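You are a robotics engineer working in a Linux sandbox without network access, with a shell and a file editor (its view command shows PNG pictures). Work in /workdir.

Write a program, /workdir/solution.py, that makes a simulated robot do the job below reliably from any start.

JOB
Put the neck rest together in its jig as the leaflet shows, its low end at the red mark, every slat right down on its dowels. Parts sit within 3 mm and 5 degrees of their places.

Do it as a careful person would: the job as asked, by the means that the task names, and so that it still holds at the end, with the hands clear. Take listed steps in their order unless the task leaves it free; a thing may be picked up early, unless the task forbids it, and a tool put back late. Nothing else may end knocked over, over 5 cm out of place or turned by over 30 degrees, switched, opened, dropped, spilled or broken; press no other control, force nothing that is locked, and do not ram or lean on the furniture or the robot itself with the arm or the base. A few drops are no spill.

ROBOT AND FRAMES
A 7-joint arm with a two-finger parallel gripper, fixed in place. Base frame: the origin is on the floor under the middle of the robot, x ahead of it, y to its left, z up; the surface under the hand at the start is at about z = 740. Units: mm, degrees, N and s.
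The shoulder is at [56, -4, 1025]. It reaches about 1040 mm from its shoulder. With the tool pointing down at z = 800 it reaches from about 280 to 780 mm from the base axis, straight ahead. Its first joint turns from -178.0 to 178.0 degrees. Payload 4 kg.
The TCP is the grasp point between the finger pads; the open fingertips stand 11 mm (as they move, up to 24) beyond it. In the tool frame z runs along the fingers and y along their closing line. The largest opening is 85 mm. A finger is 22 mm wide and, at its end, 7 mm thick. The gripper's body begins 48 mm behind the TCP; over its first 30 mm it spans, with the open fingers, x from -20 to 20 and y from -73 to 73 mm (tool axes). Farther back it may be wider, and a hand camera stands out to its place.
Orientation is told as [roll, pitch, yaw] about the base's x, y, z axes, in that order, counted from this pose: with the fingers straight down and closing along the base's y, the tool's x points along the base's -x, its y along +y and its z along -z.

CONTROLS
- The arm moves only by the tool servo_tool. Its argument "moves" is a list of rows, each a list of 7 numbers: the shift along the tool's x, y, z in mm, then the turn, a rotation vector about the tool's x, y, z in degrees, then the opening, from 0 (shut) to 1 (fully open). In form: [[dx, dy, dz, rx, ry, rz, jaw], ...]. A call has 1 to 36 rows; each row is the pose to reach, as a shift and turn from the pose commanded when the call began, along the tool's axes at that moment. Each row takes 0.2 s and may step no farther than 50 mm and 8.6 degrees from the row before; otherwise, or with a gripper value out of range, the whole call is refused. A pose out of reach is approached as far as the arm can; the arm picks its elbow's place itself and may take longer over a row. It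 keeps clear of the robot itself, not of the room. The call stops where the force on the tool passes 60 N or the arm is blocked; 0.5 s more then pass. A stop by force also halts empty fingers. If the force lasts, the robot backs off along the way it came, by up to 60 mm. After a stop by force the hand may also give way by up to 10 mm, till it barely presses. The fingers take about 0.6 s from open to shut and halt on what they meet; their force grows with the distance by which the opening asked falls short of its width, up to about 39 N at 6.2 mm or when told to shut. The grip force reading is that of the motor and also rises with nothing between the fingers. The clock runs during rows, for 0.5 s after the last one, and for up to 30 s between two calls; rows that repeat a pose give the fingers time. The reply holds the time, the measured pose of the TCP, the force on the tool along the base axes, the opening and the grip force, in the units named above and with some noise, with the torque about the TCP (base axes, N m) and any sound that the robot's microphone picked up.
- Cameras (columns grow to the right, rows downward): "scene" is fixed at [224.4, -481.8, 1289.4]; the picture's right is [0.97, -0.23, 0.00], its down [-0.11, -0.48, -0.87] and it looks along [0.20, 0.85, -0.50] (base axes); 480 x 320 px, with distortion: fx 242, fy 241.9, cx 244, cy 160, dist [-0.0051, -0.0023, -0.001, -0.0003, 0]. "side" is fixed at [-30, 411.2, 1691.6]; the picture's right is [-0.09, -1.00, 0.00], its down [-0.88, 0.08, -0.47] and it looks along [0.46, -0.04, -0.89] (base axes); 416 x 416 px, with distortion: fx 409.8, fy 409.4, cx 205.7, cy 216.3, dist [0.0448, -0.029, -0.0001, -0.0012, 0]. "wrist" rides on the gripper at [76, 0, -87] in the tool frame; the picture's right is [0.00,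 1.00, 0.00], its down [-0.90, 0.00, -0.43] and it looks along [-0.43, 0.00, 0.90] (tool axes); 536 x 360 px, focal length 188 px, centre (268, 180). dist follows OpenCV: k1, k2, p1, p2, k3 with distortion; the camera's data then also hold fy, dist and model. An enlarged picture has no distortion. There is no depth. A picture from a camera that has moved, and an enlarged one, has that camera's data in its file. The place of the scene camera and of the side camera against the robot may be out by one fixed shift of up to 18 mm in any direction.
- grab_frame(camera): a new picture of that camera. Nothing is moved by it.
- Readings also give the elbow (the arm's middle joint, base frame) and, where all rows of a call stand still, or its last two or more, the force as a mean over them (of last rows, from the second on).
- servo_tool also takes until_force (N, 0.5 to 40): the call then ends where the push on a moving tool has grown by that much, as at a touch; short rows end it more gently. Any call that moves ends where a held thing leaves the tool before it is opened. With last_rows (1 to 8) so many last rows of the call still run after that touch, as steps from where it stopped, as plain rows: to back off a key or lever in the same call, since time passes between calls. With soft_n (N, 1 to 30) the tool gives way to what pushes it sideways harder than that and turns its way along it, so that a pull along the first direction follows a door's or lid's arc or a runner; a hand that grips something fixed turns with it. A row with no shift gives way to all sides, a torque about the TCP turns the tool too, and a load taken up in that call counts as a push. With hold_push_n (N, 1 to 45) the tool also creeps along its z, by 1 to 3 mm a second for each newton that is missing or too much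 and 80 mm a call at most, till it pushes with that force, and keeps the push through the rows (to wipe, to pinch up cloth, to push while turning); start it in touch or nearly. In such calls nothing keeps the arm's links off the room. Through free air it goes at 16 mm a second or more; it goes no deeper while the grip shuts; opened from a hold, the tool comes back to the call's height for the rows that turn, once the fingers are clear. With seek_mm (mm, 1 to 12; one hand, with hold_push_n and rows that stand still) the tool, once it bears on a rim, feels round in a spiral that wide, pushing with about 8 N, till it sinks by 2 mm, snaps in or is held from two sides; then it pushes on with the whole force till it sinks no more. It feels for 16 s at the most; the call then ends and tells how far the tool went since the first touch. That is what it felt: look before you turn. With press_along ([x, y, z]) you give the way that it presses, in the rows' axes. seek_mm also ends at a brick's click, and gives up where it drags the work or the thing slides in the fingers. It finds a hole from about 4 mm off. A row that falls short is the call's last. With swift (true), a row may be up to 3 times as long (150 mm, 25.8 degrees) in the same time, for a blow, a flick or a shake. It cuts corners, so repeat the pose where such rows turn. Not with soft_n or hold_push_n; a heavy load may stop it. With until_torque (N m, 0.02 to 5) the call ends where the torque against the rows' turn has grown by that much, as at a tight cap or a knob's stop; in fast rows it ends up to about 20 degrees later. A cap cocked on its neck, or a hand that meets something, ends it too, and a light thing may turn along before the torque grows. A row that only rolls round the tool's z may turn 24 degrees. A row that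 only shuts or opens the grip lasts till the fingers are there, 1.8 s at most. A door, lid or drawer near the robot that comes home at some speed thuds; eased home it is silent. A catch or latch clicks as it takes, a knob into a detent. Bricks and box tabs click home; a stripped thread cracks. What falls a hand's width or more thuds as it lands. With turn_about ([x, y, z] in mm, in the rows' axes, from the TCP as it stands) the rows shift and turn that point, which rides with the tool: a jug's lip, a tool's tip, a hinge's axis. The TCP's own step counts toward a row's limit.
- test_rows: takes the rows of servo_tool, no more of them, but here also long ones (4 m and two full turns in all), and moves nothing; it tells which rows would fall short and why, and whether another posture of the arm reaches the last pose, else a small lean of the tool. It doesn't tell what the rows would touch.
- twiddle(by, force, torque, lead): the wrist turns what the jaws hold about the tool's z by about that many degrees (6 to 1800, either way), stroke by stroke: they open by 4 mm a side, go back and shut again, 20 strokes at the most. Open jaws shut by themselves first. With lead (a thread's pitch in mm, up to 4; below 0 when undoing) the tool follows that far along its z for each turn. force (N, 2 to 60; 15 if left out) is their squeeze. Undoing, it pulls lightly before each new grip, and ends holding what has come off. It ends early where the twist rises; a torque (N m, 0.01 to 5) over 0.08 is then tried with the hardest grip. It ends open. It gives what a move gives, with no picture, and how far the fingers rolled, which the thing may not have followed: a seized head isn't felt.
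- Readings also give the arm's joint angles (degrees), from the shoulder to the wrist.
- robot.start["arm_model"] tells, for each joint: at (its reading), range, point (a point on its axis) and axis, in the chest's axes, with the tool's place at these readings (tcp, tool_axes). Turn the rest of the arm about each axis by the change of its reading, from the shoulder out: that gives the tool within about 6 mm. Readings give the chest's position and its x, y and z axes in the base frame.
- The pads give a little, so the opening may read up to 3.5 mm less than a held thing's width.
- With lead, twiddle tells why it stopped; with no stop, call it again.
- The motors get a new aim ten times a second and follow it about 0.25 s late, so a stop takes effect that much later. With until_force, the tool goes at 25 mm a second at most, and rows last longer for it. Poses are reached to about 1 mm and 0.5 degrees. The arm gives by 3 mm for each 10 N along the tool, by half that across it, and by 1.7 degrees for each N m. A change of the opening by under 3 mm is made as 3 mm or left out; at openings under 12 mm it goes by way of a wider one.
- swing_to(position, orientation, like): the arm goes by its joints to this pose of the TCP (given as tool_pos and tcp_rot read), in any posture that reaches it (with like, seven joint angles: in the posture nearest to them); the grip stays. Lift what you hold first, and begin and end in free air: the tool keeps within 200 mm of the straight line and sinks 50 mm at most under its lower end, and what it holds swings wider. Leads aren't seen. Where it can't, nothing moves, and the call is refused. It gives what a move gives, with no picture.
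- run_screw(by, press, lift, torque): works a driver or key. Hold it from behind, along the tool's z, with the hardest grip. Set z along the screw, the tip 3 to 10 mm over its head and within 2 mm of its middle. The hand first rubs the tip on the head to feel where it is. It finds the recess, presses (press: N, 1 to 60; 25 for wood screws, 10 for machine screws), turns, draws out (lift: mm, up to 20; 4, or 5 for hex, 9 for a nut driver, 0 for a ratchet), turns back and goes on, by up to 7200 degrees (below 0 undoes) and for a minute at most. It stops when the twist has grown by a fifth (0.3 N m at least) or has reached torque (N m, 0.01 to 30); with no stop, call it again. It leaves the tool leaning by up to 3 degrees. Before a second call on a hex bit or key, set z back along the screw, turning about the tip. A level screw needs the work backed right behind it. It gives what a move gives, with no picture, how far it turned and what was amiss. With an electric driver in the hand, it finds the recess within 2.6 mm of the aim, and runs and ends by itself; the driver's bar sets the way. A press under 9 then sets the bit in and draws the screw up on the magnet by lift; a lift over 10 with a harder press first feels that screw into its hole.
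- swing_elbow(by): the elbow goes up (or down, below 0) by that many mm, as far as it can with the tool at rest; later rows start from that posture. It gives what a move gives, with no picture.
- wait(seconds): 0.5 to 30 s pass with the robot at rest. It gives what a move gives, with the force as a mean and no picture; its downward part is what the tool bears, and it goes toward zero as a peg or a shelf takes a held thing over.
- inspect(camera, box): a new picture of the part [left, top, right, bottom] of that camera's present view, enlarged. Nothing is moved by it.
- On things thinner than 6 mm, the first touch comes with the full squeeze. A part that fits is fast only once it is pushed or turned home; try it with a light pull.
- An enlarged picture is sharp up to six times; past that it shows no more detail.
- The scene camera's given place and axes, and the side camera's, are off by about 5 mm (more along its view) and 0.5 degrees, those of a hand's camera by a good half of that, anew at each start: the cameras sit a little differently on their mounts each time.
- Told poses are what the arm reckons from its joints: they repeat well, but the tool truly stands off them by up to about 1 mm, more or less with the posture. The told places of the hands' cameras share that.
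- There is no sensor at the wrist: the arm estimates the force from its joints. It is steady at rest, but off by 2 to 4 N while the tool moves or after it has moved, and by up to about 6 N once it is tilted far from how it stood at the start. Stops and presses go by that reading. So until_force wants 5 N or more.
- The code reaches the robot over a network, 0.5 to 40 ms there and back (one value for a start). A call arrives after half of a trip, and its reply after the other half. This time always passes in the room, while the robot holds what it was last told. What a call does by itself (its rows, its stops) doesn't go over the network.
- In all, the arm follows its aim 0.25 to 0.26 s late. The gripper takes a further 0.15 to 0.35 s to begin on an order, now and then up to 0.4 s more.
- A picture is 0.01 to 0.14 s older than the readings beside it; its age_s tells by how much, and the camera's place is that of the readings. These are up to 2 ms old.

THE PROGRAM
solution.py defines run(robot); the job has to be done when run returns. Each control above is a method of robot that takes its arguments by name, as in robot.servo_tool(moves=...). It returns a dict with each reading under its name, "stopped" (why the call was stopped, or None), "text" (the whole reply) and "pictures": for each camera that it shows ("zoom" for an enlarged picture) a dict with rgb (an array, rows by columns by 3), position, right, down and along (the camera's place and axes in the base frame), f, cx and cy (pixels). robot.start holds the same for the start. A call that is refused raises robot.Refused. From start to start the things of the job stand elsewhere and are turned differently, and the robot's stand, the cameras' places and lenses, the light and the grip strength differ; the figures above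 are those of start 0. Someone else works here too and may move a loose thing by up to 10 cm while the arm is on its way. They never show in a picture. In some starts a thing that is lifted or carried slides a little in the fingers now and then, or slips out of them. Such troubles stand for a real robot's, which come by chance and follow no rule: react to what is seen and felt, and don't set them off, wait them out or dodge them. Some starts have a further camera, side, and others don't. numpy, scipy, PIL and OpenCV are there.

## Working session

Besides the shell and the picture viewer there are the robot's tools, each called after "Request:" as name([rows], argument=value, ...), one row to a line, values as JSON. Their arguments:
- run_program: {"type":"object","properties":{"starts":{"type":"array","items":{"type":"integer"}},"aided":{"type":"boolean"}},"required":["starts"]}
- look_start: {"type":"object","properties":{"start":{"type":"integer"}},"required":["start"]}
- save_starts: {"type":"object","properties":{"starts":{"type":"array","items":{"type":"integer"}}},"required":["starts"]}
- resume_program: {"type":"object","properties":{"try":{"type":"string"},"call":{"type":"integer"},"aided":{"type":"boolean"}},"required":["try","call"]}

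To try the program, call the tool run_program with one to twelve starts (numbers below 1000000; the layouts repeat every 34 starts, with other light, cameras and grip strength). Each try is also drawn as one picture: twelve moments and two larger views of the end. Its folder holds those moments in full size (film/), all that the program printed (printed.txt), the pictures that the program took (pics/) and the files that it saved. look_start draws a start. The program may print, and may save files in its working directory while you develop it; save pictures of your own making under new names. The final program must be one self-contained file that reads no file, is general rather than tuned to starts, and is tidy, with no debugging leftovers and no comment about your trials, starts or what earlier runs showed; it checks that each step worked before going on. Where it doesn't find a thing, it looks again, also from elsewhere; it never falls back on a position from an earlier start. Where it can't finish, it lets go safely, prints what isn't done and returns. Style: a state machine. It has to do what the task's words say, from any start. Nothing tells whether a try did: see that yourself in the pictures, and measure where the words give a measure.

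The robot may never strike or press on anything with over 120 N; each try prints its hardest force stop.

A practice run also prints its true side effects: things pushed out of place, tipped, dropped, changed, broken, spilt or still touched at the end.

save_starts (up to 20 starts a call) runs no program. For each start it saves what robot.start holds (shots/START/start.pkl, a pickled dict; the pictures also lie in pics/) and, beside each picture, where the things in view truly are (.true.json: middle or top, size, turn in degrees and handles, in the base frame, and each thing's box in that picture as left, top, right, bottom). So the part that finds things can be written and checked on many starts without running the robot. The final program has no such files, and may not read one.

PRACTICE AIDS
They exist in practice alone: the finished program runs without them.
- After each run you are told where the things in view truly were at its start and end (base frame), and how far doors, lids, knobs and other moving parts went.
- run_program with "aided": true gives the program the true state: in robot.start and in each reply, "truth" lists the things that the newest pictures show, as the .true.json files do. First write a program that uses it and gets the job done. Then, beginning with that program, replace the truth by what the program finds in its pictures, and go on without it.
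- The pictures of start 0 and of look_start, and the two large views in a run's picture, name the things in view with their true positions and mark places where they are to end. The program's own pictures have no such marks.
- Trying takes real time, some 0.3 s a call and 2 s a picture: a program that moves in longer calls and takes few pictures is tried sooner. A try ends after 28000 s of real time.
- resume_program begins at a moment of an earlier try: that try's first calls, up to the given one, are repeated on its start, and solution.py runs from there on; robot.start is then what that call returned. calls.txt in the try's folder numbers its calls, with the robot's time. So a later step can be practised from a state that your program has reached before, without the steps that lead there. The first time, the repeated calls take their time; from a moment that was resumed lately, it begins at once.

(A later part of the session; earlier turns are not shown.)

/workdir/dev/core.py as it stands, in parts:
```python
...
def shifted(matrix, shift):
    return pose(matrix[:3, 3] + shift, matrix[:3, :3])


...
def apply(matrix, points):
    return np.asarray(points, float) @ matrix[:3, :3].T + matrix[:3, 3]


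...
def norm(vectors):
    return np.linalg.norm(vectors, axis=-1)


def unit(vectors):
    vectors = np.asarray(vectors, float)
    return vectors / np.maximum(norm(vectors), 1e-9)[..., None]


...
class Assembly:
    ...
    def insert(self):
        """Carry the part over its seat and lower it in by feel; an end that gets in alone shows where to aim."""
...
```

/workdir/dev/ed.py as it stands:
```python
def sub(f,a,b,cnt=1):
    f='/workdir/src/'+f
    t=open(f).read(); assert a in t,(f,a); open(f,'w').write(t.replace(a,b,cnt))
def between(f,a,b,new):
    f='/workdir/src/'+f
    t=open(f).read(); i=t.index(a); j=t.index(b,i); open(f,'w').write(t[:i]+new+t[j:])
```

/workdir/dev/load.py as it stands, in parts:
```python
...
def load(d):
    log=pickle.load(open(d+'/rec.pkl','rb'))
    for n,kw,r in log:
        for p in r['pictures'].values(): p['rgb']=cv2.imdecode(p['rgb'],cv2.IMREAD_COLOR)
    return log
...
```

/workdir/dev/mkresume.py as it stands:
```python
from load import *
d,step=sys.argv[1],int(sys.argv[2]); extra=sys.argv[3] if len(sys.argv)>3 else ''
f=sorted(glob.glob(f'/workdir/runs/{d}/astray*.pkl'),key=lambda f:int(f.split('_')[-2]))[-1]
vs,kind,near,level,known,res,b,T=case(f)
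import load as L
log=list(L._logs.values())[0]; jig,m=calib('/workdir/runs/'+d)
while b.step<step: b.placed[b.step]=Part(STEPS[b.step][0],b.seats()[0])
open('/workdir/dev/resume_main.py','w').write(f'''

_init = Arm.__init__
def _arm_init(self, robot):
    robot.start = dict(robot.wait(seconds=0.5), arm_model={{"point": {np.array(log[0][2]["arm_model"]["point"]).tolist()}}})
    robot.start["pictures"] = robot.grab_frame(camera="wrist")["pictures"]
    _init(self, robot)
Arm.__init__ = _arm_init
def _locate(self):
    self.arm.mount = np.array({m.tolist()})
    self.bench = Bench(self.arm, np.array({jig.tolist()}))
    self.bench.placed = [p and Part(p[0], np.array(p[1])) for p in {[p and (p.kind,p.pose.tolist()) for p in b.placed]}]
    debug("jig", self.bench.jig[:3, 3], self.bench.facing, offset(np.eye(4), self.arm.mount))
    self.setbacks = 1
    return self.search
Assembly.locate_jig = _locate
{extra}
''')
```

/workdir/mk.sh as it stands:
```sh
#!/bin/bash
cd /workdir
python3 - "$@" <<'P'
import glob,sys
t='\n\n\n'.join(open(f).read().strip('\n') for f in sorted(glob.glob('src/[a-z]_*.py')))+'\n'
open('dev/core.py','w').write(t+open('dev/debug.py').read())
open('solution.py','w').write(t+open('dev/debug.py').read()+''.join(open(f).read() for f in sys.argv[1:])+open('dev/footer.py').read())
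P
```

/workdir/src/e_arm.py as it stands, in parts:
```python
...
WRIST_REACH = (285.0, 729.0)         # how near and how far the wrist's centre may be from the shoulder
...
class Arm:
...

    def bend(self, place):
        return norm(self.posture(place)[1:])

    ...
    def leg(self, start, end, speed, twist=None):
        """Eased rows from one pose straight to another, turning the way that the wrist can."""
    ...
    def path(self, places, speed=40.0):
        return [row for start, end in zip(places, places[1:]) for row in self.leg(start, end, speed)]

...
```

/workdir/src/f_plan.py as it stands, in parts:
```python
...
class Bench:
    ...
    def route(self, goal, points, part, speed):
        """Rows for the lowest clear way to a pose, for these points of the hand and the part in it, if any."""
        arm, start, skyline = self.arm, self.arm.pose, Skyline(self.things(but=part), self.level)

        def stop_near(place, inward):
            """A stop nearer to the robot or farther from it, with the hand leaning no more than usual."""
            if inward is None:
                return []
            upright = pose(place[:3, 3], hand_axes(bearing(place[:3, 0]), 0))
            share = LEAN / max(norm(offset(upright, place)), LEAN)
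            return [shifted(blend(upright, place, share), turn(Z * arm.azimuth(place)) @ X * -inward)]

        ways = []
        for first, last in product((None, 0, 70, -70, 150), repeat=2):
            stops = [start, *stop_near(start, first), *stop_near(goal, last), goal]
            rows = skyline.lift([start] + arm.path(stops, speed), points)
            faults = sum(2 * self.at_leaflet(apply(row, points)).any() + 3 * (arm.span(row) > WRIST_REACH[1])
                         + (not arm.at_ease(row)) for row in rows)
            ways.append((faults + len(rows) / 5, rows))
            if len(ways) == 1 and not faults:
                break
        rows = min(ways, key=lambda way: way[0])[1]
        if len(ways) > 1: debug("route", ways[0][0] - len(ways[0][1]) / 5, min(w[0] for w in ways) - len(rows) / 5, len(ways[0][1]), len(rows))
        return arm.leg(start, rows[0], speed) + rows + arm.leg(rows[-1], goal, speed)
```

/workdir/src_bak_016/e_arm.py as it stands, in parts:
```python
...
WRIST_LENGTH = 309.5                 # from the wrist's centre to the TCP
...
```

Request:
run_program(starts=[220,343,353,385,391,331,364,307], aided=true)

```text
start 220: the program ran to its end; ended at 538 s after 273 calls; force stops 0; side effects: none; picture: runs/053_start220/film.png
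truly, at the start (base frame, mm): notched stretcher middle [244.0, 515.0, 754.0], turned -142.0 degrees; notched stretcher middle [16.0, 773.0, 754.0], turned 28.0 degrees; dowelled cheek middle [115.0, 670.0, 793.0], turned -42.0 degrees; dowelled cheek middle [35.0, 681.0, 793.0], turned -46.0 degrees; pale drilled slat middle [472.0, 215.0, 747.0], turned 36.0 degrees; dark drilled slat middle [649.0, 111.0, 747.0], turned 43.0 degrees; pale drilled slat middle [560.0, 201.0, 747.0], turned 44.0 degrees; pale drilled slat middle [568.0, 125.0, 747.0], turned 47.0 degrees; pale drilled slat middle [161.0, 512.0, 747.0], turned 46.0 degrees; dark drilled slat middle [209.0, 655.0, 747.0], turned 49.0 degrees; pale drilled slat middle [646.0, 29.0, 747.0], turned 44.0 degrees
truly, at the end (base frame, mm): notched stretcher middle [421.0, 421.0, 766.0], turned -45.0 degrees; notched stretcher middle [322.0, 322.0, 766.0], turned 135.0 degrees; dowelled cheek middle [442.0, 301.0, 805.0], turned -45.0 degrees; dowelled cheek middle [301.0, 442.0, 805.0], turned -45.0 degrees; pale drilled slat middle [289.0, 289.0, 793.0], turned 135.0 degrees; dark drilled slat middle [424.0, 424.0, 847.0], turned 135.0 degrees; pale drilled slat middle [396.0, 396.0, 835.0], turned 135.0 degrees; pale drilled slat middle [453.0, 453.0, 851.0], turned 135.0 degrees; pale drilled slat middle [344.0, 344.0, 807.0], turned 135.0 degrees; dark drilled slat middle [316.0, 317.0, 798.0], turned 135.0 degrees; pale drilled slat middle [370.0, 370.0, 820.0], turned 135.0 degrees; leaflet middle [628.0, 522.0, 873.0], turned -47.0 degrees

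start 343: the program ran to its end; ended at 487 s after 263 calls; force stops 0; side effects: none; picture: runs/053_start343/film.png
truly, at the start (base frame, mm): notched stretcher middle [355.0, 459.0, 754.0], turned 41.0 degrees; notched stretcher middle [289.0, 469.0, 754.0], turned -136.0 degrees; dowelled cheek middle [179.0, 590.0, 793.0], turned -46.0 degrees; dowelled cheek middle [192.0, 734.0, 793.0], turned -51.0 degrees; pale drilled slat middle [615.0, 207.0, 747.0], turned -133.0 degrees; dark drilled slat middle [758.0, 67.0, 747.0], turned -130.0 degrees; pale drilled slat middle [640.0, 157.0, 747.0], turned 45.0 degrees; pale drilled slat middle [748.0, 185.0, 747.0], turned 41.0 degrees; pale drilled slat middle [260.0, 528.0, 747.0], turned 47.0 degrees; dark drilled slat middle [233.0, 574.0, 747.0], turned 45.0 degrees; pale drilled slat middle [835.0, 25.0, 747.0], turned 46.0 degrees
truly, at the end (base frame, mm): notched stretcher middle [527.0, 385.0, 766.0], turned -45.0 degrees; notched stretcher middle [428.0, 287.0, 766.0], turned 135.0 degrees; dowelled cheek middle [549.0, 265.0, 805.0], turned -45.0 degrees; dowelled cheek middle [407.0, 407.0, 805.0], turned -45.0 degrees; pale drilled slat middle [396.0, 254.0, 793.0], turned 135.0 degrees; dark drilled slat middle [423.0, 281.0, 798.0], turned 135.0 degrees; pale drilled slat middle [450.0, 308.0, 807.0], turned -45.0 degrees; pale drilled slat middle [476.0, 335.0, 820.0], turned -45.0 degrees; pale drilled slat middle [502.0, 361.0, 835.0], turned -45.0 degrees; dark drilled slat middle [530.0, 389.0, 847.0], turned -45.0 degrees; pale drilled slat middle [560.0, 418.0, 851.0], turned -45.0 degrees

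start 353: the program ran to its end; ended at 593 s after 296 calls; force stops 0; side effects: none; picture: runs/053_start353/film.png
truly, at the start (base frame, mm): notched stretcher middle [255.0, 507.0, 754.0], turned 53.0 degrees; notched stretcher middle [241.0, 565.0, 754.0], turned 45.0 degrees; dowelled cheek middle [110.0, 669.0, 793.0], turned -44.0 degrees; dowelled cheek middle [97.0, 793.0, 793.0], turned -67.0 degrees; pale drilled slat middle [540.0, 259.0, 747.0], turned 46.0 degrees; dark drilled slat middle [694.0, 173.0, 747.0], turned 45.0 degrees; pale drilled slat middle [606.0, 259.0, 747.0], turned 45.0 degrees; pale drilled slat middle [654.0, 228.0, 747.0], turned 47.0 degrees; pale drilled slat middle [188.0, 587.0, 747.0], turned 42.0 degrees; dark drilled slat middle [124.0, 620.0, 747.0], turned 45.0 degrees; pale drilled slat middle [746.0, 89.0, 747.0], turned -132.0 degrees
truly, at the end (base frame, mm): notched stretcher middle [456.0, 456.0, 766.0], turned 135.0 degrees; notched stretcher middle [357.0, 357.0, 766.0], turned 135.0 degrees; dowelled cheek middle [478.0, 336.0, 805.0], turned -45.0 degrees; dowelled cheek middle [336.0, 477.0, 805.0], turned -45.0 degrees; pale drilled slat middle [325.0, 324.0, 793.0], turned 135.0 degrees; dark drilled slat middle [352.0, 351.0, 798.0], turned 135.0 degrees; pale drilled slat middle [379.0, 378.0, 807.0], turned 135.0 degrees; pale drilled slat middle [405.0, 404.0, 820.0], turned 135.0 degrees; pale drilled slat middle [432.0, 431.0, 835.0], turned 135.0 degrees; dark drilled slat middle [459.0, 459.0, 847.0], turned 135.0 degrees; pale drilled slat middle [489.0, 488.0, 851.0], turned -45.0 degrees

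start 385: the program ran to its end; ended at 861 s after 385 calls; force stops 0; side effects: none; picture: runs/053_start385/film.png
truly, at the start (base frame, mm): notched stretcher middle [428.0, 464.0, 754.0], turned 40.0 degrees; notched stretcher middle [407.0, 517.0, 754.0], turned -138.0 degrees; dowelled cheek middle [266.0, 612.0, 793.0], turned -42.0 degrees; dowelled cheek middle [213.0, 681.0, 793.0], turned -30.0 degrees; pale drilled slat middle [731.0, 263.0, 747.0], turned -127.0 degrees; dark drilled slat middle [789.0, 64.0, 747.0], turned 47.0 degrees; pale drilled slat middle [739.0, 159.0, 747.0], turned 45.0 degrees; pale drilled slat middle [762.0, 115.0, 747.0], turned 45.0 degrees; pale drilled slat middle [398.0, 582.0, 747.0], turned 45.0 degrees; dark drilled slat middle [318.0, 581.0, 747.0], turned 48.0 degrees; pale drilled slat middle [910.0, 99.0, 747.0], turned 41.0 degrees
truly, at the end (base frame, mm): notched stretcher middle [597.0, 386.0, 766.0], turned -45.0 degrees; notched stretcher middle [499.0, 286.0, 766.0], turned 135.0 degrees; dowelled cheek middle [477.0, 407.0, 805.0], turned -45.0 degrees; dowelled cheek middle [619.0, 266.0, 805.0], turned -45.0 degrees; pale drilled slat middle [465.0, 254.0, 793.0], turned 135.0 degrees; dark drilled slat middle [600.0, 389.0, 847.0], turned -45.0 degrees; pale drilled slat middle [546.0, 334.0, 820.0], turned -45.0 degrees; pale drilled slat middle [572.0, 361.0, 835.0], turned -45.0 degrees; pale drilled slat middle [520.0, 308.0, 807.0], turned -45.0 degrees; dark drilled slat middle [493.0, 281.0, 798.0], turned -45.0 degrees; pale drilled slat middle [629.0, 418.0, 851.0], turned -45.0 degrees
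In state 'insert': the part slipped out of the fingers
In state 'carry_aside': the arm cannot get there
In state 'insert': the part slipped out of the fingers

start 391: the program ran to its end; ended at 521 s after 271 calls; force stops 0; side effects: none; picture: runs/053_start391/film.png
truly, at the start (base frame, mm): notched stretcher middle [390.0, 572.0, 754.0], turned -135.0 degrees; notched stretcher middle [391.0, 644.0, 754.0], turned -141.0 degrees; dowelled cheek middle [195.0, 682.0, 793.0], turned -45.0 degrees; dowelled cheek middle [194.0, 796.0, 793.0], turned -62.0 degrees; pale drilled slat middle [582.0, 241.0, 747.0], turned -129.0 degrees; dark drilled slat middle [713.0, 117.0, 747.0], turned 44.0 degrees; pale drilled slat middle [665.0, 241.0, 747.0], turned 45.0 degrees; pale drilled slat middle [699.0, 201.0, 747.0], turned 48.0 degrees; pale drilled slat middle [263.0, 596.0, 747.0], turned 46.0 degrees; dark drilled slat middle [247.0, 661.0, 747.0], turned 49.0 degrees; pale drilled slat middle [854.0, 156.0, 747.0], turned 47.0 degrees
truly, at the end (base frame, mm): notched stretcher middle [527.0, 456.0, 766.0], turned 135.0 degrees; notched stretcher middle [428.0, 357.0, 766.0], turned 135.0 degrees; dowelled cheek middle [549.0, 336.0, 805.0], turned -45.0 degrees; dowelled cheek middle [407.0, 477.0, 805.0], turned -45.0 degrees; pale drilled slat middle [395.0, 325.0, 793.0], turned 135.0 degrees; dark drilled slat middle [530.0, 459.0, 847.0], turned -45.0 degrees; pale drilled slat middle [450.0, 379.0, 807.0], turned -45.0 degrees; pale drilled slat middle [502.0, 431.0, 835.0], turned -45.0 degrees; pale drilled slat middle [476.0, 405.0, 820.0], turned -45.0 degrees; dark drilled slat middle [422.0, 352.0, 798.0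], turned -45.0 degrees; pale drilled slat middle [559.0, 488.0, 851.0], turned -45.0 degrees

start 331: the program ran to its end; ended at 764 s after 350 calls; force stops 0; side effects: none; picture: runs/053_start331/film.png
truly, at the start (base frame, mm): notched stretcher middle [423.0, 133.0, 754.0], turned -5.0 degrees; notched stretcher middle [470.0, 179.0, 754.0], turned 0.0 degrees; dowelled cheek middle [509.0, 347.0, 793.0], turned -92.0 degrees; dowelled cheek middle [482.0, 412.0, 793.0], turned -99.0 degrees; pale drilled slat middle [515.0, -237.0, 747.0], turned -6.0 degrees; dark drilled slat middle [484.0, -427.0, 747.0], turned -1.0 degrees; pale drilled slat middle [473.0, -301.0, 747.0], turned -2.0 degrees; pale drilled slat middle [491.0, -355.0, 747.0], turned 0.0 degrees; pale drilled slat middle [507.0, 222.0, 747.0], turned 2.0 degrees; dark drilled slat middle [503.0, 290.0, 747.0], turned 0.0 degrees; pale drilled slat middle [481.0, -522.0, 747.0], turned 18.0 degrees; leaflet middle [829.0, -92.0, 873.0], turned -97.0 degrees
truly, at the end (base frame, mm): notched stretcher middle [545.0, -50.0, 766.0], turned -90.0 degrees; notched stretcher middle [405.0, -50.0, 766.0], turned -90.0 degrees; dowelled cheek middle [475.0, 50.0, 805.0], turned -90.0 degrees; dowelled cheek middle [474.0, -150.0, 805.0], turned -90.0 degrees; pale drilled slat middle [358.0, -50.0, 793.0], turned 90.0 degrees; dark drilled slat middle [397.0, -50.0, 798.0], turned -90.0 degrees; pale drilled slat middle [435.0, -50.0, 807.0], turned -90.0 degrees; pale drilled slat middle [472.0, -50.0, 820.0], turned -90.0 degrees; pale drilled slat middle [590.0, -50.0, 851.0], turned -90.0 degrees; dark drilled slat middle [549.0, -50.0, 847.0], turned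 -90.0 degrees; pale drilled slat middle [509.0, -50.0, 835.0], turned -90.0 degrees; leaflet middle [829.0, -92.0, 873.0], turned -97.0 degrees
In state 'approach': the part is no longer where it was seen
In state 'insert': the part slipped out of the fingers

start 364: the program ran to its end; ended at 507 s after 271 calls; force stops 0; side effects: none; picture: runs/053_start364/film.png
truly, at the start (base frame, mm): notched stretcher middle [336.0, 455.0, 754.0], turned 50.0 degrees; notched stretcher middle [276.0, 459.0, 754.0], turned 45.0 degrees; dowelled cheek middle [147.0, 579.0, 793.0], turned -45.0 degrees; dowelled cheek middle [89.0, 635.0, 793.0], turned -45.0 degrees; pale drilled slat middle [623.0, 218.0, 747.0], turned 44.0 degrees; dark drilled slat middle [706.0, 32.0, 747.0], turned 46.0 degrees; pale drilled slat middle [641.0, 143.0, 747.0], turned 42.0 degrees; pale drilled slat middle [643.0, 53.0, 747.0], turned 43.0 degrees; pale drilled slat middle [277.0, 524.0, 747.0], turned 44.0 degrees; dark drilled slat middle [174.0, 521.0, 747.0], turned -132.0 degrees; pale drilled slat middle [739.0, -45.0, 747.0], turned 58.0 degrees
truly, at the end (base frame, mm): notched stretcher middle [492.0, 350.0, 766.0], turned -45.0 degrees; notched stretcher middle [392.0, 251.0, 766.0], turned -45.0 degrees; dowelled cheek middle [512.0, 230.0, 805.0], turned -45.0 degrees; dowelled cheek middle [371.0, 371.0, 805.0], turned -45.0 degrees; pale drilled slat middle [359.0, 219.0, 793.0], turned -45.0 degrees; dark drilled slat middle [386.0, 246.0, 798.0], turned -45.0 degrees; pale drilled slat middle [413.0, 273.0, 807.0], turned -45.0 degrees; pale drilled slat middle [440.0, 299.0, 820.0], turned -45.0 degrees; pale drilled slat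 middle [466.0, 325.0, 835.0], turned -45.0 degrees; dark drilled slat middle [494.0, 353.0, 847.0], turned 135.0 degrees; pale drilled slat middle [524.0, 382.0, 851.0], turned -45.0 degrees

start 307: the program ran to its end; ended at 620 s after 313 calls; force stops 0; side effects: none; picture: runs/053_start307/film.png
truly, at the start (base frame, mm): notched stretcher middle [476.0, 372.0, 754.0], turned 1.0 degrees; notched stretcher middle [552.0, 406.0, 754.0], turned 0.0 degrees; dowelled cheek middle [493.0, 592.0, 793.0], turned -94.0 degrees; dowelled cheek middle [598.0, 665.0, 793.0], turned -92.0 degrees; pale drilled slat middle [516.0, 18.0, 747.0], turned -4.0 degrees; dark drilled slat middle [520.0, -167.0, 747.0], turned 0.0 degrees; pale drilled slat middle [553.0, -45.0, 747.0], turned 2.0 degrees; pale drilled slat middle [480.0, -105.0, 747.0], turned 2.0 degrees; pale drilled slat middle [509.0, 486.0, 747.0], turned 0.0 degrees; dark drilled slat middle [520.0, 541.0, 747.0], turned 0.0 degrees; pale drilled slat middle [650.0, -272.0, 747.0], turned 21.0 degrees
truly, at the end (base frame, mm): notched stretcher middle [595.0, 199.0, 766.0], turned 90.0 degrees; notched stretcher middle [455.0, 200.0, 766.0], turned 90.0 degrees; dowelled cheek middle [525.0, 100.0, 805.0], turned -90.0 degrees; dowelled cheek middle [526.0, 300.0, 805.0], turned -90.0 degrees; pale drilled slat middle [409.0, 201.0, 793.0], turned 90.0 degrees; dark drilled slat middle [600.0, 200.0, 847.0], turned 90.0 degrees; pale drilled slat middle [486.0, 200.0, 807.0], turned -90.0 degrees; pale drilled slat middle [641.0, 200.0, 851.0], turned 90.0 degrees; pale drilled slat middle [560.0, 200.0, 835.0], turned -90.0 degrees; dark drilled slat middle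 [448.0, 200.0, 798.0], turned -90.0 degrees; pale drilled slat middle [523.0, 200.0, 820.0], turned -90.0 degrees; leaflet middle [873.0, 242.0, 873.0], turned -98.0 degrees
```

```bash
cd /workdir; grep -E "TROUBLE|fell short|== step|put down|route|elbow|straight|set " runs/053_start385/debug.txt | cut -c1-520 | sed -n 1,34p
```

```text
[4] straightened [-6.1, 12.0, 2.0, 85.6, -0.4, 82.3, 0.7] None
[31] == step 0 stretcher [427.56 464.49 739.7 ] roll -0.0 hand [-7.45  0.   34.33] [ 0.31 -0.   -0.95] 26.0 1.97 True 0 0
[51] elbow [60.6, 63.9, 44.2, 54.7, -22.9, 68.6, -75.1] [52.9, 60.2, 22.0, 54.1, -1.4, 66.4, -86.2]
[53] == step 1 stretcher [406.53 516.71 739.7 ] roll -0.0 hand [-7.45  0.   34.33] [ 0.31 -0.   -0.95] 26.0 1.55 True 0 0
[73] == step 2 cheek [212.72 680.74 739.7 ] roll 0.0 hand [17.6   0.   59.22] [ 0.31 -0.   -0.95] 30.0 0.61 True 0 0
[84] TROUBLE insert the part slipped out of the fingers  time: 167.6 | tool_pos: [227.3, 688.7, 885.1] | tcp_rot: [0.0, 17.7, -120.3] | contact_force: [0.0, 0.6, 1.2] | moment: [0.04, 0.25, 0.04] | gripper_width: 0.0 | grasp_force: 36.4 | joint angles: [77.7, 50.7, -2.4, 60.2, 9.5, 52.7, -23.9] | elbow: [135.0, 316.8, 1292.1] | joints allow a turn about the tool's z of: [180.0, -220.0] | chest position: [-0.1, 0.0, 1024.7] | chest axes: [[1.0, 0.0, 0.0], [0.0, 1.0, 0.0], [0.0, 0.0, 1.0]] | stopped in row 6: the hel
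[91] == step 2 cheek [214.1  678.31 749.7 ] roll -90.0 hand [  9.02 -14.71  35.02] [ 0.31  0.95 -0.  ] 80.0 30.38 False -90 -90
[101] put down at [-31.75 443.32  -2.  ] -0.0 -90.0
[104] set [90.1, 56.4, 13.3, 73.7, -0.4, 36.3, -38.4]
[113] == step 2 cheek [211.22 626.56 749.7 ] roll -90.0 hand [ -7.58 -18.36  80.9 ] [ 0.14  0.93 -0.35] 18.0 21.11 False -90 0
[114] elbow [36.8, 54.8, -49.6, 42.5, 11.3, 87.7, 77.0] [49.3, 48.6, -6.1, 43.0, -23.4, 90.0, 92.6]
[114] route 4.0 4.0 13 13
[123] put down at [ -1.75 180.   -12.  ] -0.0 0.0
[123] route 8.0 8.0 25 25
[124] fell short time: 301.4 | tool_pos: [148.8, 677.0, 868.7] | tcp_rot: [-0.1, -22.0, -23.1] | contact_force: [0.6, 1.5, 0.8] | moment: [0.12, 0.38, -0.09] | gripper_width: 8.2 | grasp_force: 44.6 | joint angles: [91.5, 78.6, 15.2, 2.0, 5.8, 107.7, 70.8] | elbow: [55.2, 413.1, 1106.1] | out of reach, approached as far as the arm can: row 6 (row 6: joint 4 at its end (1 is at the shoulder); short by 10.0 mm and 0.0 degrees) | joints allow a turn about the tool's z of: [240.0, -100.0] | chest position: [-0.1, 0.0, 
[125] elbow [91.5, 78.6, 15.2, 2.0, 5.8, 107.7, 70.8] [91.5, 78.6, 15.1, 2.1, 5.8, 107.7, 70.9]
[125] route 8.0 8.0 25 25
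[126] fell short time: 306.9 | tool_pos: [149.8, 674.9, 891.8] | tcp_rot: [0.3, -21.7, -23.2] | contact_force: [0.3, 2.3, -0.7] | moment: [-0.17, 0.24, -0.12] | gripper_width: 8.2 | grasp_force: 44.7 | joint angles: [91.2, 77.2, 2.9, 1.5, 18.2, 109.1, 71.3] | elbow: [57.1, 410.1, 1117.9] | out of reach, approached as far as the arm can: row 3 (row 3: joint 4 at its end (1 is at the shoulder); short by 15.0 mm and 0.0 degrees) | joints allow a turn about the tool's z of: [240.0, -100.0] | chest position: [-0.1, 0.0,
[127] elbow [91.2, 77.2, 2.9, 1.5, 18.2, 109.1, 71.3] [91.3, 76.7, 2.7, 2.5, 18.3, 108.5, 71.1]
[127] route 8.0 8.0 25 25
[128] fell short time: 309.1 | tool_pos: [149.3, 673.6, 904.3] | tcp_rot: [0.6, -21.6, -23.2] | contact_force: [-0.1, 1.6, 0.7] | moment: [-0.01, 0.15, -0.14] | gripper_width: 8.2 | grasp_force: 44.6 | joint angles: [91.3, 76.3, 2.9, 1.2, 18.3, 110.0, 71.7] | elbow: [55.9, 409.0, 1123.7] | out of reach, approached as far as the arm can: row 2 (row 2: joint 4 at its end (1 is at the shoulder); short by 12.0 mm and 0.0 degrees) | joints allow a turn about the tool's z of: [240.0, -100.0] | chest position: [-0.1, 0.0,
[129] elbow [91.3, 76.3, 2.9, 1.2, 18.3, 110.0, 71.7] [91.3, 76.3, 2.9, 1.2, 18.3, 109.9, 71.7]
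[129] TROUBLE carry_aside the arm cannot get there  time: 309.9 | tool_pos: [149.2, 673.6, 904.2] | tcp_rot: [0.6, -21.6, -23.2] | contact_force: [0.0, 1.8, 0.7] | moment: [-0.03, 0.16, -0.16] | gripper_width: 8.2 | grasp_force: 44.6 | joint angles: [91.3, 76.3, 2.9, 1.2, 18.3, 109.9, 71.7] | elbow: [55.9, 409.0, 1123.7] | out of reach, approached as far as the arm can: row 1 | chest position: [-0.1, 0.0, 1024.7] | chest axes: [[1.0, 0.0, 0.0], [0.0, 1.0, 0.0], [0.0, 0.0, 1.0]]
[131] set [91.6, 77.0, 1.7, 24.7, 18.3, 87.5, 63.6]
[134] route 8.0 0.0 35 36
[141] == step 2 cheek [210.63 622.29 749.7 ] roll -90.0 hand [ -7.58 -18.36  80.9 ] [ 0.14  0.93 -0.35] 18.0 20.79 False -90 0
[142] elbow [28.7, 45.4, -51.0, 64.0, 8.6, 71.6, 65.4] [43.0, 37.9, -16.4, 64.7, -17.9, 73.1, 82.1]
[142] route 4.0 0.0 32 33
[146] elbow [97.3, 79.0, 42.6, 15.9, -20.8, 96.5, -108.4] [96.3, 78.5, 33.2, 15.8, -11.8, 95.9, -109.7]
[146] route 4.0 4.0 2 2
[152] put down at [-27.  40.  28.] 0.0 0.0
[152] route 8.0 8.0 35 35
[153] fell short time: 401.3 | tool_pos: [147.5, 672.7, 900.8] | tcp_rot: [-0.4, 22.3, 156.8] | contact_force: [0.2, 1.7, -0.5] | moment: [-0.03, 0.34, -0.09] | gripper_width: 8.2 | grasp_force: 44.8 | joint angles: [92.2, 76.0, 32.8, 2.0, -10.7, 110.1, -108.0] | elbow: [50.0, 408.9, 1123.1] | out of reach, approached as far as the arm can: row 8 (row 8: joint 4 at its end (1 is at the shoulder); short by 5.0 mm and 0.0 degrees) | joints allow a turn about the tool's z of: [60.0, -280.0] | chest position: [-0.1, 0.
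[154] elbow [92.2, 76.0, 32.8, 2.0, -10.7, 110.1, -108.0] [92.2, 75.8, 32.6, 2.3, -10.8, 109.9, -108.0]
```

```bash
cd /workdir; grep -E "TROUBLE|fell short|== step|put down|route|elbow|straight|set " runs/053_start385/debug.txt | cut -c1-200 | sed -n 34,60p; python3 - <<'P'
import pickle,numpy as np
log=pickle.load(open('/workdir/runs/053_start385/rec.pkl','rb'))
for i in list(range(119,131))+list(range(148,160)):
    n,kw,r=log[i]; print(i,n,len(kw.get('moves',[])),r.get('tool_pos'),r.get('tcp_rot'),r.get('joint angles'))
P
```

```text
[154] elbow [92.2, 76.0, 32.8, 2.0, -10.7, 110.1, -108.0] [92.2, 75.8, 32.6, 2.3, -10.8, 109.9, -108.0]
[154] route 8.0 8.0 34 34
[159] set [-15.1, 87.4, -69.7, 61.3, 5.2, 77.6, -53.2]
[163] elbow [-17.2, 84.6, -69.9, 59.8, 3.6, 82.1, -53.8] [-1.3, 68.0, -16.5, 60.9, -43.1, 92.9, -25.6]
[163] route 1.0 1.0 20 20
[169] == step 2 cheek [500.17 344.3  781.16] roll -0.01 hand [17.6   0.   59.22] [ 0.31 -0.   -0.95] 30.0 0.44 True 0 0
[188] == step 3 cheek [265.9  612.37 739.7 ] roll -0.0 hand [17.6   0.   59.22] [ 0.31 -0.   -0.95] 30.0 0.39 True 0 0
[206] == step 4 pale [730.66 263.36 739.7 ] roll 0.0 hand [-7.26  0.   27.75] [ 0.31 -0.   -0.95] 39.0 1.85 True 0 0
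[218] route 8.0 4.0 21 25
[231] == step 5 dark [318.04 581.01 739.7 ] roll 0.0 hand [-7.26  0.   27.75] [ 0.31 -0.   -0.95] 39.0 1.66 True 0 0
[232] elbow [75.8, 27.8, 36.2, 88.1, -0.9, 68.2, -88.9] [69.5, 26.5, 26.1, 87.7, 4.1, 68.4, -93.6]
[254] == step 6 pale [397.96 582.12 739.7 ] roll 0.0 hand [-7.26  0.   27.75] [ 0.31 -0.   -0.95] 39.0 1.67 True 0 0
[262] route 10.0 6.0 22 26
[274] == step 7 pale [739.   158.98 739.7 ] roll -0.0 hand [-7.26  0.   27.75] [ 0.31 -0.   -0.95] 33.0 4.99 True 0 0
[275] elbow [68.9, 39.4, 36.2, 65.7, -6.9, 80.6, -88.1] [65.8, 38.3, 29.3, 65.4, -2.5, 80.4, -91.2]
[296] elbow [70.2, 39.3, 39.8, 103.9, -19.3, 21.8, -74.4] [60.9, 36.2, 25.0, 103.5, 7.9, 20.8, -98.6]
[298] == step 8 pale [761.91 115.24 739.7 ] roll 0.0 hand [-7.26  0.   27.75] [ 0.31 -0.   -0.95] 39.0 2.06 True 0 0
[317] elbow [67.2, 40.6, 36.4, 95.6, -12.2, 27.1, -81.1] [56.9, 37.7, 19.4, 95.2, 12.9, 27.1, -102.3]
[319] == step 9 dark [789.11  64.35 739.7 ] roll -0.0 hand [-7.26  0.   27.75] [ 0.31 -0.   -0.95] 37.0 3.12 True 0 0
[328] TROUBLE insert the part slipped out of the fingers  time: 743.4 | tool_pos: [736.4, 135.8, 830.0] | tcp_rot: [-3.3, 17.9, -155.5] | contact_force: [-0.1, 2.6, 0.2] | moment: [-0.16, 0.1, -0.09] 
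[335] == step 9 dark [763.4 111.4 739.7] roll 0.0 hand [-7.26  0.   31.25] [ 0.31 -0.   -0.95] 39.0 2.96 True 0 0
[355] elbow [62.9, 49.6, 38.3, 70.3, -14.4, 53.9, -78.7] [56.0, 47.0, 23.4, 69.8, 0.3, 53.0, -88.3]
[357] == step 10 pale [909.86  99.21 739.7 ] roll 0.0 hand [-15.11   0.    27.07] [ 0.64 -0.   -0.77] 39.0 8.36 True 0 0
[360] elbow [-24.4, 63.8, -39.8, 59.3, 6.3, 36.6, 49.6] [-11.4, 57.9, -5.9, 60.2, -39.3, 41.6, 75.6]
[367] route 12.0 0.0 25 30
[380] elbow [66.5, 75.6, 67.8, 29.0, -22.4, 88.1, -84.8] [57.4, 69.9, 14.8, 27.5, 27.5, 88.7, -98.7]
119 servo_tool 7 [148.6, 678.5, 767.6] [0.1, -22.0, -23.0] [93.1, 79.0, 11.8, 20.3, 8.7, 89.7, 66.3]
120 servo_tool 4 [149.1, 678.9, 767.6] [-0.3, -22.0, -23.2] [92.8, 80.0, 11.8, 17.7, 8.5, 91.6, 66.5]
121 inspect 0 None None None
122 servo_tool 4 [149.0, 678.9, 783.5] [-0.3, -21.9, -23.1] [92.7, 79.0, 11.7, 17.2, 8.6, 93.0, 67.1]
123 servo_tool 34 [148.8, 677.0, 868.7] [-0.1, -22.0, -23.1] [91.5, 78.6, 15.2, 2.0, 5.8, 107.7, 70.8]
124 swing_elbow 0 [148.8, 677.1, 868.4] [-0.1, -21.8, -23.1] [91.5, 78.6, 15.1, 2.1, 5.8, 107.7, 70.9]
125 servo_tool 32 [149.8, 674.9, 891.8] [0.3, -21.7, -23.2] [91.2, 77.2, 2.9, 1.5, 18.2, 109.1, 71.3]
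126 swing_elbow 0 [149.0, 675.2, 892.2] [0.4, -21.7, -23.2] [91.3, 76.7, 2.7, 2.5, 18.3, 108.5, 71.1]
127 servo_tool 30 [149.3, 673.6, 904.3] [0.6, -21.6, -23.2] [91.3, 76.3, 2.9, 1.2, 18.3, 110.0, 71.7]
128 swing_elbow 0 [149.2, 673.6, 904.2] [0.6, -21.6, -23.2] [91.3, 76.3, 2.9, 1.2, 18.3, 109.9, 71.7]
129 servo_tool 34 [149.4, 674.1, 824.0] [0.4, -21.7, -23.2] [91.5, 74.0, 1.8, 21.4, 18.2, 93.4, 65.7]
130 servo_tool 24 [149.6, 673.9, 768.2] [0.3, -21.9, -23.2] [91.6, 77.0, 1.7, 24.7, 18.3, 87.5, 63.6]
148 servo_tool 7 [148.4, 673.8, 768.3] [0.1, 22.1, 157.3] [96.6, 78.1, 29.6, 24.1, -8.4, 88.1, -109.6]
149 servo_tool 4 [148.5, 674.3, 767.8] [0.1, 21.9, 156.9] [96.4, 78.3, 29.6, 23.5, -8.5, 88.4, -109.9]
150 grab_frame 0 None None None
151 servo_tool 4 [148.4, 674.5, 783.8] [0.1, 21.9, 156.9] [96.2, 77.4, 29.6, 22.7, -8.3, 90.1, -109.6]
152 servo_tool 34 [147.5, 672.7, 900.8] [-0.4, 22.3, 156.8] [92.2, 76.0, 32.8, 2.0, -10.7, 110.1, -108.0]
153 swing_elbow 0 [147.5, 673.0, 901.0] [-0.4, 22.0, 156.9] [92.2, 75.8, 32.6, 2.3, -10.8, 109.9, -108.0]
154 servo_tool 34 [502.3, 332.4, 886.1] [-45.1, -58.3, 176.1] [-15.3, 84.4, -71.1, 63.9, 5.7, 76.2, -56.3]
155 servo_tool 5 [507.6, 326.7, 885.3] [-46.9, -59.3, 177.7] [-15.4, 85.4, -71.2, 61.9, 5.1, 78.2, -55.6]
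156 grab_frame 0 None None None
157 servo_tool 28 [507.8, 326.9, 861.3] [-47.5, -59.3, 178.2] [-15.1, 87.4, -70.0, 61.3, 5.5, 77.6, -53.4]
158 servo_tool 19 [507.7, 326.9, 861.2] [-47.6, -59.3, 178.4] [-15.1, 87.4, -69.7, 61.3, 5.2, 77.6, -53.2]
159 servo_tool 4 [507.8, 326.8, 861.3] [-47.7, -59.3, 178.4] [-15.1, 87.4, -69.7, 61.3, 5.2, 77.7, -53.2]
```

```bash
cd /workdir; python3 - <<'P'
import sys; sys.path.insert(0,'dev')
from ed import *
sub('e_arm.py','''    def bend(self, place):''','''    def pulled_in(self, place):
        """A pose that is shifted level towards the robot by as much as it lies too far out."""
        wrist = apply(place, -WRIST_LENGTH * Z) - self.shoulder
        excess = norm(wrist[:2]) - np.sqrt(max(WRIST_REACH[1] ** 2 - wrist[2] ** 2, 0))
        return shifted(place, -max(excess, 0) * unit(wrist * (1, 1, 0)))

    def bend(self, place):''')
sub('f_plan.py','''        return arm.leg(start, rows[0], speed) + rows + arm.leg(rows[-1], goal, speed)''','''        rows = arm.leg(start, rows[0], speed) + rows + arm.leg(rows[-1], goal, speed)
        return [*map(arm.pulled_in, rows[:-1]), goal]''')
P
./mk.sh; tail -8 src/f_plan.py
```

```text
                         + (not arm.at_ease(row)) for row in rows)
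            ways.append((faults + len(rows) / 5, rows))
            if len(ways) == 1 and not faults:
                break
        rows = min(ways, key=lambda way: way[0])[1]
        if len(ways) > 1: debug("route", ways[0][0] - len(ways[0][1]) / 5, min(w[0] for w in ways) - len(rows) / 5, len(ways[0][1]), len(rows))
        rows = arm.leg(start, rows[0], speed) + rows + arm.leg(rows[-1], goal, speed)
        return [*map(arm.pulled_in, rows[:-1]), goal]
```

Request:
run_program(starts=[385], aided=true)

```text
start 385: the program ran to its end; ended at 814 s after 376 calls; force stops 0; side effects: none; picture: runs/054_start385/film.png
truly, at the start (base frame, mm): notched stretcher middle [428.0, 464.0, 754.0], turned 40.0 degrees; notched stretcher middle [407.0, 517.0, 754.0], turned -138.0 degrees; dowelled cheek middle [266.0, 612.0, 793.0], turned -42.0 degrees; dowelled cheek middle [213.0, 681.0, 793.0], turned -30.0 degrees; pale drilled slat middle [731.0, 263.0, 747.0], turned -127.0 degrees; dark drilled slat middle [789.0, 64.0, 747.0], turned 47.0 degrees; pale drilled slat middle [739.0, 159.0, 747.0], turned 45.0 degrees; pale drilled slat middle [762.0, 115.0, 747.0], turned 45.0 degrees; pale drilled slat middle [398.0, 582.0, 747.0], turned 45.0 degrees; dark drilled slat middle [318.0, 581.0, 747.0], turned 48.0 degrees; pale drilled slat middle [910.0, 99.0, 747.0], turned 41.0 degrees
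truly, at the end (base frame, mm): notched stretcher middle [598.0, 385.0, 766.0], turned -45.0 degrees; notched stretcher middle [499.0, 287.0, 766.0], turned 135.0 degrees; dowelled cheek middle [477.0, 407.0, 805.0], turned -45.0 degrees; dowelled cheek middle [619.0, 266.0, 805.0], turned -45.0 degrees; pale drilled slat middle [465.0, 254.0, 793.0], turned 135.0 degrees; dark drilled slat middle [601.0, 389.0, 847.0], turned -45.0 degrees; pale drilled slat middle [547.0, 335.0, 820.0], turned -45.0 degrees; pale drilled slat middle [573.0, 361.0, 835.0], turned -45.0 degrees; pale drilled slat middle [520.0, 308.0, 807.0], turned -45.0 degrees; dark drilled slat middle [493.0, 282.0, 798.0], turned -45.0 degrees; pale drilled slat middle [630.0, 418.0, 851.0], turned -45.0 degrees
In state 'insert': the part slipped out of the fingers
In state 'insert': the part is no longer in the fingers
In state 'take': the part slipped out of the fingers
In state 'insert': the part slipped out of the fingers
In state 'insert': the part slipped out of the fingers
In state 'insert': the part slipped out of the fingers
```

```bash
cd /workdir; grep -E "TROUBLE|fell short|== step|put down|route|straight|set " runs/054_start385/debug.txt | cut -c1-170 | sed -n 1,24p
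```

```text
[4] straightened [-6.1, 12.0, 2.0, 85.6, -0.4, 82.3, 0.7] None
[31] == step 0 stretcher [427.59 464.56 739.71] roll -0.0 hand [-7.45  0.   34.33] [ 0.31 -0.   -0.95] 26.0 1.97 True 0 0
[55] == step 1 stretcher [406.38 516.68 739.71] roll 0.0 hand [-7.45  0.   34.33] [ 0.31 -0.   -0.95] 26.0 1.55 True 0 0
[78] == step 2 cheek [212.62 680.77 739.71] roll -0.0 hand [17.6   0.   59.22] [ 0.31 -0.   -0.95] 30.0 0.61 True 0 0
[88] TROUBLE insert the part slipped out of the fingers  time: 170.7 | tool_pos: [247.6, 669.2, 933.7] | tcp_rot: [-0.2, 18.2, -121.5] | contact_force: [-0.6, 1.9, 2.9] |
[95] == step 2 cheek [223.04 666.39 739.71] roll -0.0 hand [14.88  0.   59.4 ] [ 0.42 -0.   -0.91] 30.0 2.0 True 0 0
[106] TROUBLE insert the part is no longer in the fingers  time: 241.9 | tool_pos: [631.3, 277.7, 863.8] | tcp_rot: [0.2, 26.1, -134.6] | contact_force: [3.5, 5.1, 7.0] |
[115] == step 2 cheek [618.2  264.4  760.96] roll -0.65 hand [29.6   0.   64.07] [ 0.31 -0.   -0.95] 30.0 2.16 True 0 0
[133] == step 3 cheek [265.59 612.28 739.71] roll -0.0 hand [17.6   0.   59.22] [ 0.31 -0.   -0.95] 30.0 0.39 True 0 0
[150] == step 4 pale [730.74 263.32 739.71] roll 0.0 hand [-7.26  0.   27.75] [ 0.31 -0.   -0.95] 39.0 1.85 True 0 0
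[158] TROUBLE take the part slipped out of the fingers  time: 366.9 | tool_pos: [725.7, 256.9, 783.9] | tcp_rot: [0.0, 18.1, -127.4] | contact_force: [1.6, 2.3, 1.2] | me
[165] == step 4 pale [728.16 265.48 739.71] roll -0.0 hand [-9.93  0.   27.95] [ 0.42 -0.   -0.91] 39.0 3.28 True 0 0
[173] route 8.0 4.0 21 26
[189] == step 5 dark [317.48 580.82 739.71] roll 0.0 hand [-7.26  0.   27.75] [ 0.31 -0.   -0.95] 39.0 1.67 True 0 0
[209] == step 6 pale [397.24 581.96 739.71] roll 0.0 hand [-7.26  0.   27.75] [ 0.31 -0.   -0.95] 39.0 1.67 True 0 0
[218] route 10.0 6.0 22 26
[230] == step 7 pale [738.93 158.71 739.71] roll -0.0 hand [-7.26  0.   27.75] [ 0.31 -0.   -0.95] 33.0 4.99 True 0 0
[240] TROUBLE insert the part slipped out of the fingers  time: 529.6 | tool_pos: [700.2, 181.7, 851.8] | tcp_rot: [-3.6, 18.1, -150.6] | contact_force: [-0.8, 0.5, 1.8] 
[247] == step 7 pale [720.94 171.49 739.71] roll -0.0 hand [-7.26  0.   31.25] [ 0.31 -0.   -0.95] 39.0 3.02 True 0 0
[273] == step 8 pale [761.85 114.98 739.71] roll -0.0 hand [-7.26  0.   27.75] [ 0.31 -0.   -0.95] 39.0 2.06 True 0 0
[294] == step 9 dark [789.17  63.79 739.71] roll 0.0 hand [-7.26  0.   27.75] [ 0.31 -0.   -0.95] 37.0 3.13 True 0 0
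[304] TROUBLE insert the part slipped out of the fingers  time: 656.9 | tool_pos: [725.8, 154.9, 847.9] | tcp_rot: [-3.6, 18.1, -160.9] | contact_force: [0.3, 2.7, 2.4] |
[312] == step 9 dark [754.32 121.39 739.71] roll -0.0 hand [ 7.26 -0.   27.75] [-0.31  0.   -0.95] 39.0 1.66 True 0 0
[321] TROUBLE insert the part slipped out of the fingers  time: 699.9 | tool_pos: [720.0, 163.2, 855.1] | tcp_rot: [-2.2, 18.0, -167.9] | contact_force: [-0.6, 0.1, 0.9] 
```

```bash
cd /workdir; sed -n 100,114p runs/053_start385/calls.txt; cd dev && python3 mkresume.py 053_start385 2 && cd .. && ./mk.sh dev/resume_main.py
```

```text
100 227.6 s servo_tool
101 232.0 s servo_tool
102 232.0 s inspect
103 235.1 s servo_tool
104 236.7 s servo_tool
105 238.2 s servo_tool
106 239.3 s servo_tool
107 244.2 s servo_tool
108 244.2 s inspect
109 248.6 s servo_tool
110 248.6 s inspect
111 252.9 s servo_tool
112 252.9 s inspect
113 285.2 s swing_elbow
114 289.6 s servo_tool
```

Request:
resume_program(try="053_start385", call=107, aided=true)

```text
start 385: the program ran to its end; ended at 1604 s after 521 calls; force stops 0; side effects: none; picture: runs/055_start385/film.png
truly, at the start (base frame, mm): notched stretcher middle [428.0, 464.0, 754.0], turned 40.0 degrees; notched stretcher middle [407.0, 517.0, 754.0], turned -138.0 degrees; dowelled cheek middle [266.0, 612.0, 793.0], turned -42.0 degrees; dowelled cheek middle [213.0, 681.0, 793.0], turned -30.0 degrees; pale drilled slat middle [731.0, 263.0, 747.0], turned -127.0 degrees; dark drilled slat middle [789.0, 64.0, 747.0], turned 47.0 degrees; pale drilled slat middle [739.0, 159.0, 747.0], turned 45.0 degrees; pale drilled slat middle [762.0, 115.0, 747.0], turned 45.0 degrees; pale drilled slat middle [398.0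, 582.0, 747.0], turned 45.0 degrees; dark drilled slat middle [318.0, 581.0, 747.0], turned 48.0 degrees; pale drilled slat middle [910.0, 99.0, 747.0], turned 41.0 degrees
truly, at the end (base frame, mm): notched stretcher middle [597.0, 386.0, 766.0], turned -45.0 degrees; notched stretcher middle [499.0, 286.0, 766.0], turned 135.0 degrees; dowelled cheek middle [619.0, 265.0, 805.0], turned -45.0 degrees; dowelled cheek middle [477.0, 407.0, 805.0], turned -45.0 degrees; pale drilled slat middle [466.0, 253.0, 793.0], turned 135.0 degrees; dark drilled slat middle [600.0, 389.0, 847.0], turned -45.0 degrees; pale drilled slat middle [546.0, 334.0, 820.0], turned -45.0 degrees; pale drilled slat middle [572.0, 361.0, 835.0], turned -45.0 degrees; pale drilled slat middle [520.0, 308.0, 807.0], turned -45.0 degrees; dark drilled slat middle [493.0, 281.0, 798.0], turned -45.0 degrees; pale drilled slat middle [629.0, 418.0, 851.0], turned -45.0 degrees
In state 'press': the part is not right down in its place
In state 'press': the part is not right down in its place
In state 'press': the part is not right down in its place
In state 'take': the part does not lie in the fingers as planned
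In state 'press': the part is not right down in its place
In state 'take': a move fell short
In state 'approach': the part is no longer where it was seen
In state 'approach': the part is no longer where it was seen
In state 'insert': the part slipped out of the fingers
In state 'insert': the part slipped out of the fingers
```

```bash
cd /workdir; grep -E "TROUBLE|fell short|== step|put down|route|straight|set " runs/055_start385/debug.txt | cut -c1-170 | sed -n 1,16p
```

```text
[9] route 5.0 0.0 20 22
[17] == step 4 pale [730.55 263.4  739.7 ] roll 0.0 hand [-7.26  0.   27.75] [ 0.31 -0.   -0.95] 39.0 1.85 True 0 0
[26] route 8.0 4.0 21 25
[38] TROUBLE press the part is not right down in its place  time: 359.6 | tool_pos: [458.5, 256.5, 827.7] | tcp_rot: [-4.4, 17.7, 133.8] | contact_force: [1.3, 2.1, 0.4] 
[46] == step 4 pale [428.76 207.3  739.7 ] roll -0.0 hand [ 7.26 -0.   27.75] [-0.31  0.   -0.95] 39.0 2.57 True 0 0
[46] route 12.0 0.0 30 31
[67] TROUBLE press the part is not right down in its place  time: 429.2 | tool_pos: [457.9, 258.1, 828.7] | tcp_rot: [-4.2, 18.5, 134.1] | contact_force: [-0.3, -0.7, 2.4
[74] route 5.0 0.0 19 23
[78] == step 3 cheek [443.48 230.63 739.7 ] roll 0.0 hand [ 7.26 -0.   31.25] [-0.31  0.   -0.95] 39.0 2.57 False 0 0
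[90] put down at [ 15. 225. -12.] -180.0 0.0
[93] set [53.2, 47.9, -8.1, 93.8, 26.7, 22.5, -35.8]
[102] == step 3 cheek [265.74 612.58 739.7 ] roll 0.0 hand [17.6   0.   59.22] [ 0.31 -0.   -0.95] 30.0 0.39 True 0 0
[120] == step 4 pale [399.36 505.75 739.7 ] roll -0.0 hand [ 7.26 -0.   27.75] [-0.31  0.   -0.95] 39.0 1.62 True 0 0
[142] TROUBLE press the part is not right down in its place  time: 617.6 | tool_pos: [458.3, 256.6, 828.9] | tcp_rot: [-4.6, 17.8, 133.5] | contact_force: [-1.9, 0.7, 1.9
[150] == step 4 pale [462.86 251.49 772.33] roll 5.12 hand [-7.26  0.   27.75] [ 0.31 -0.   -0.95] 39.0 2.83 True 0 0
[150] route 6.0 0.0 29 30
```

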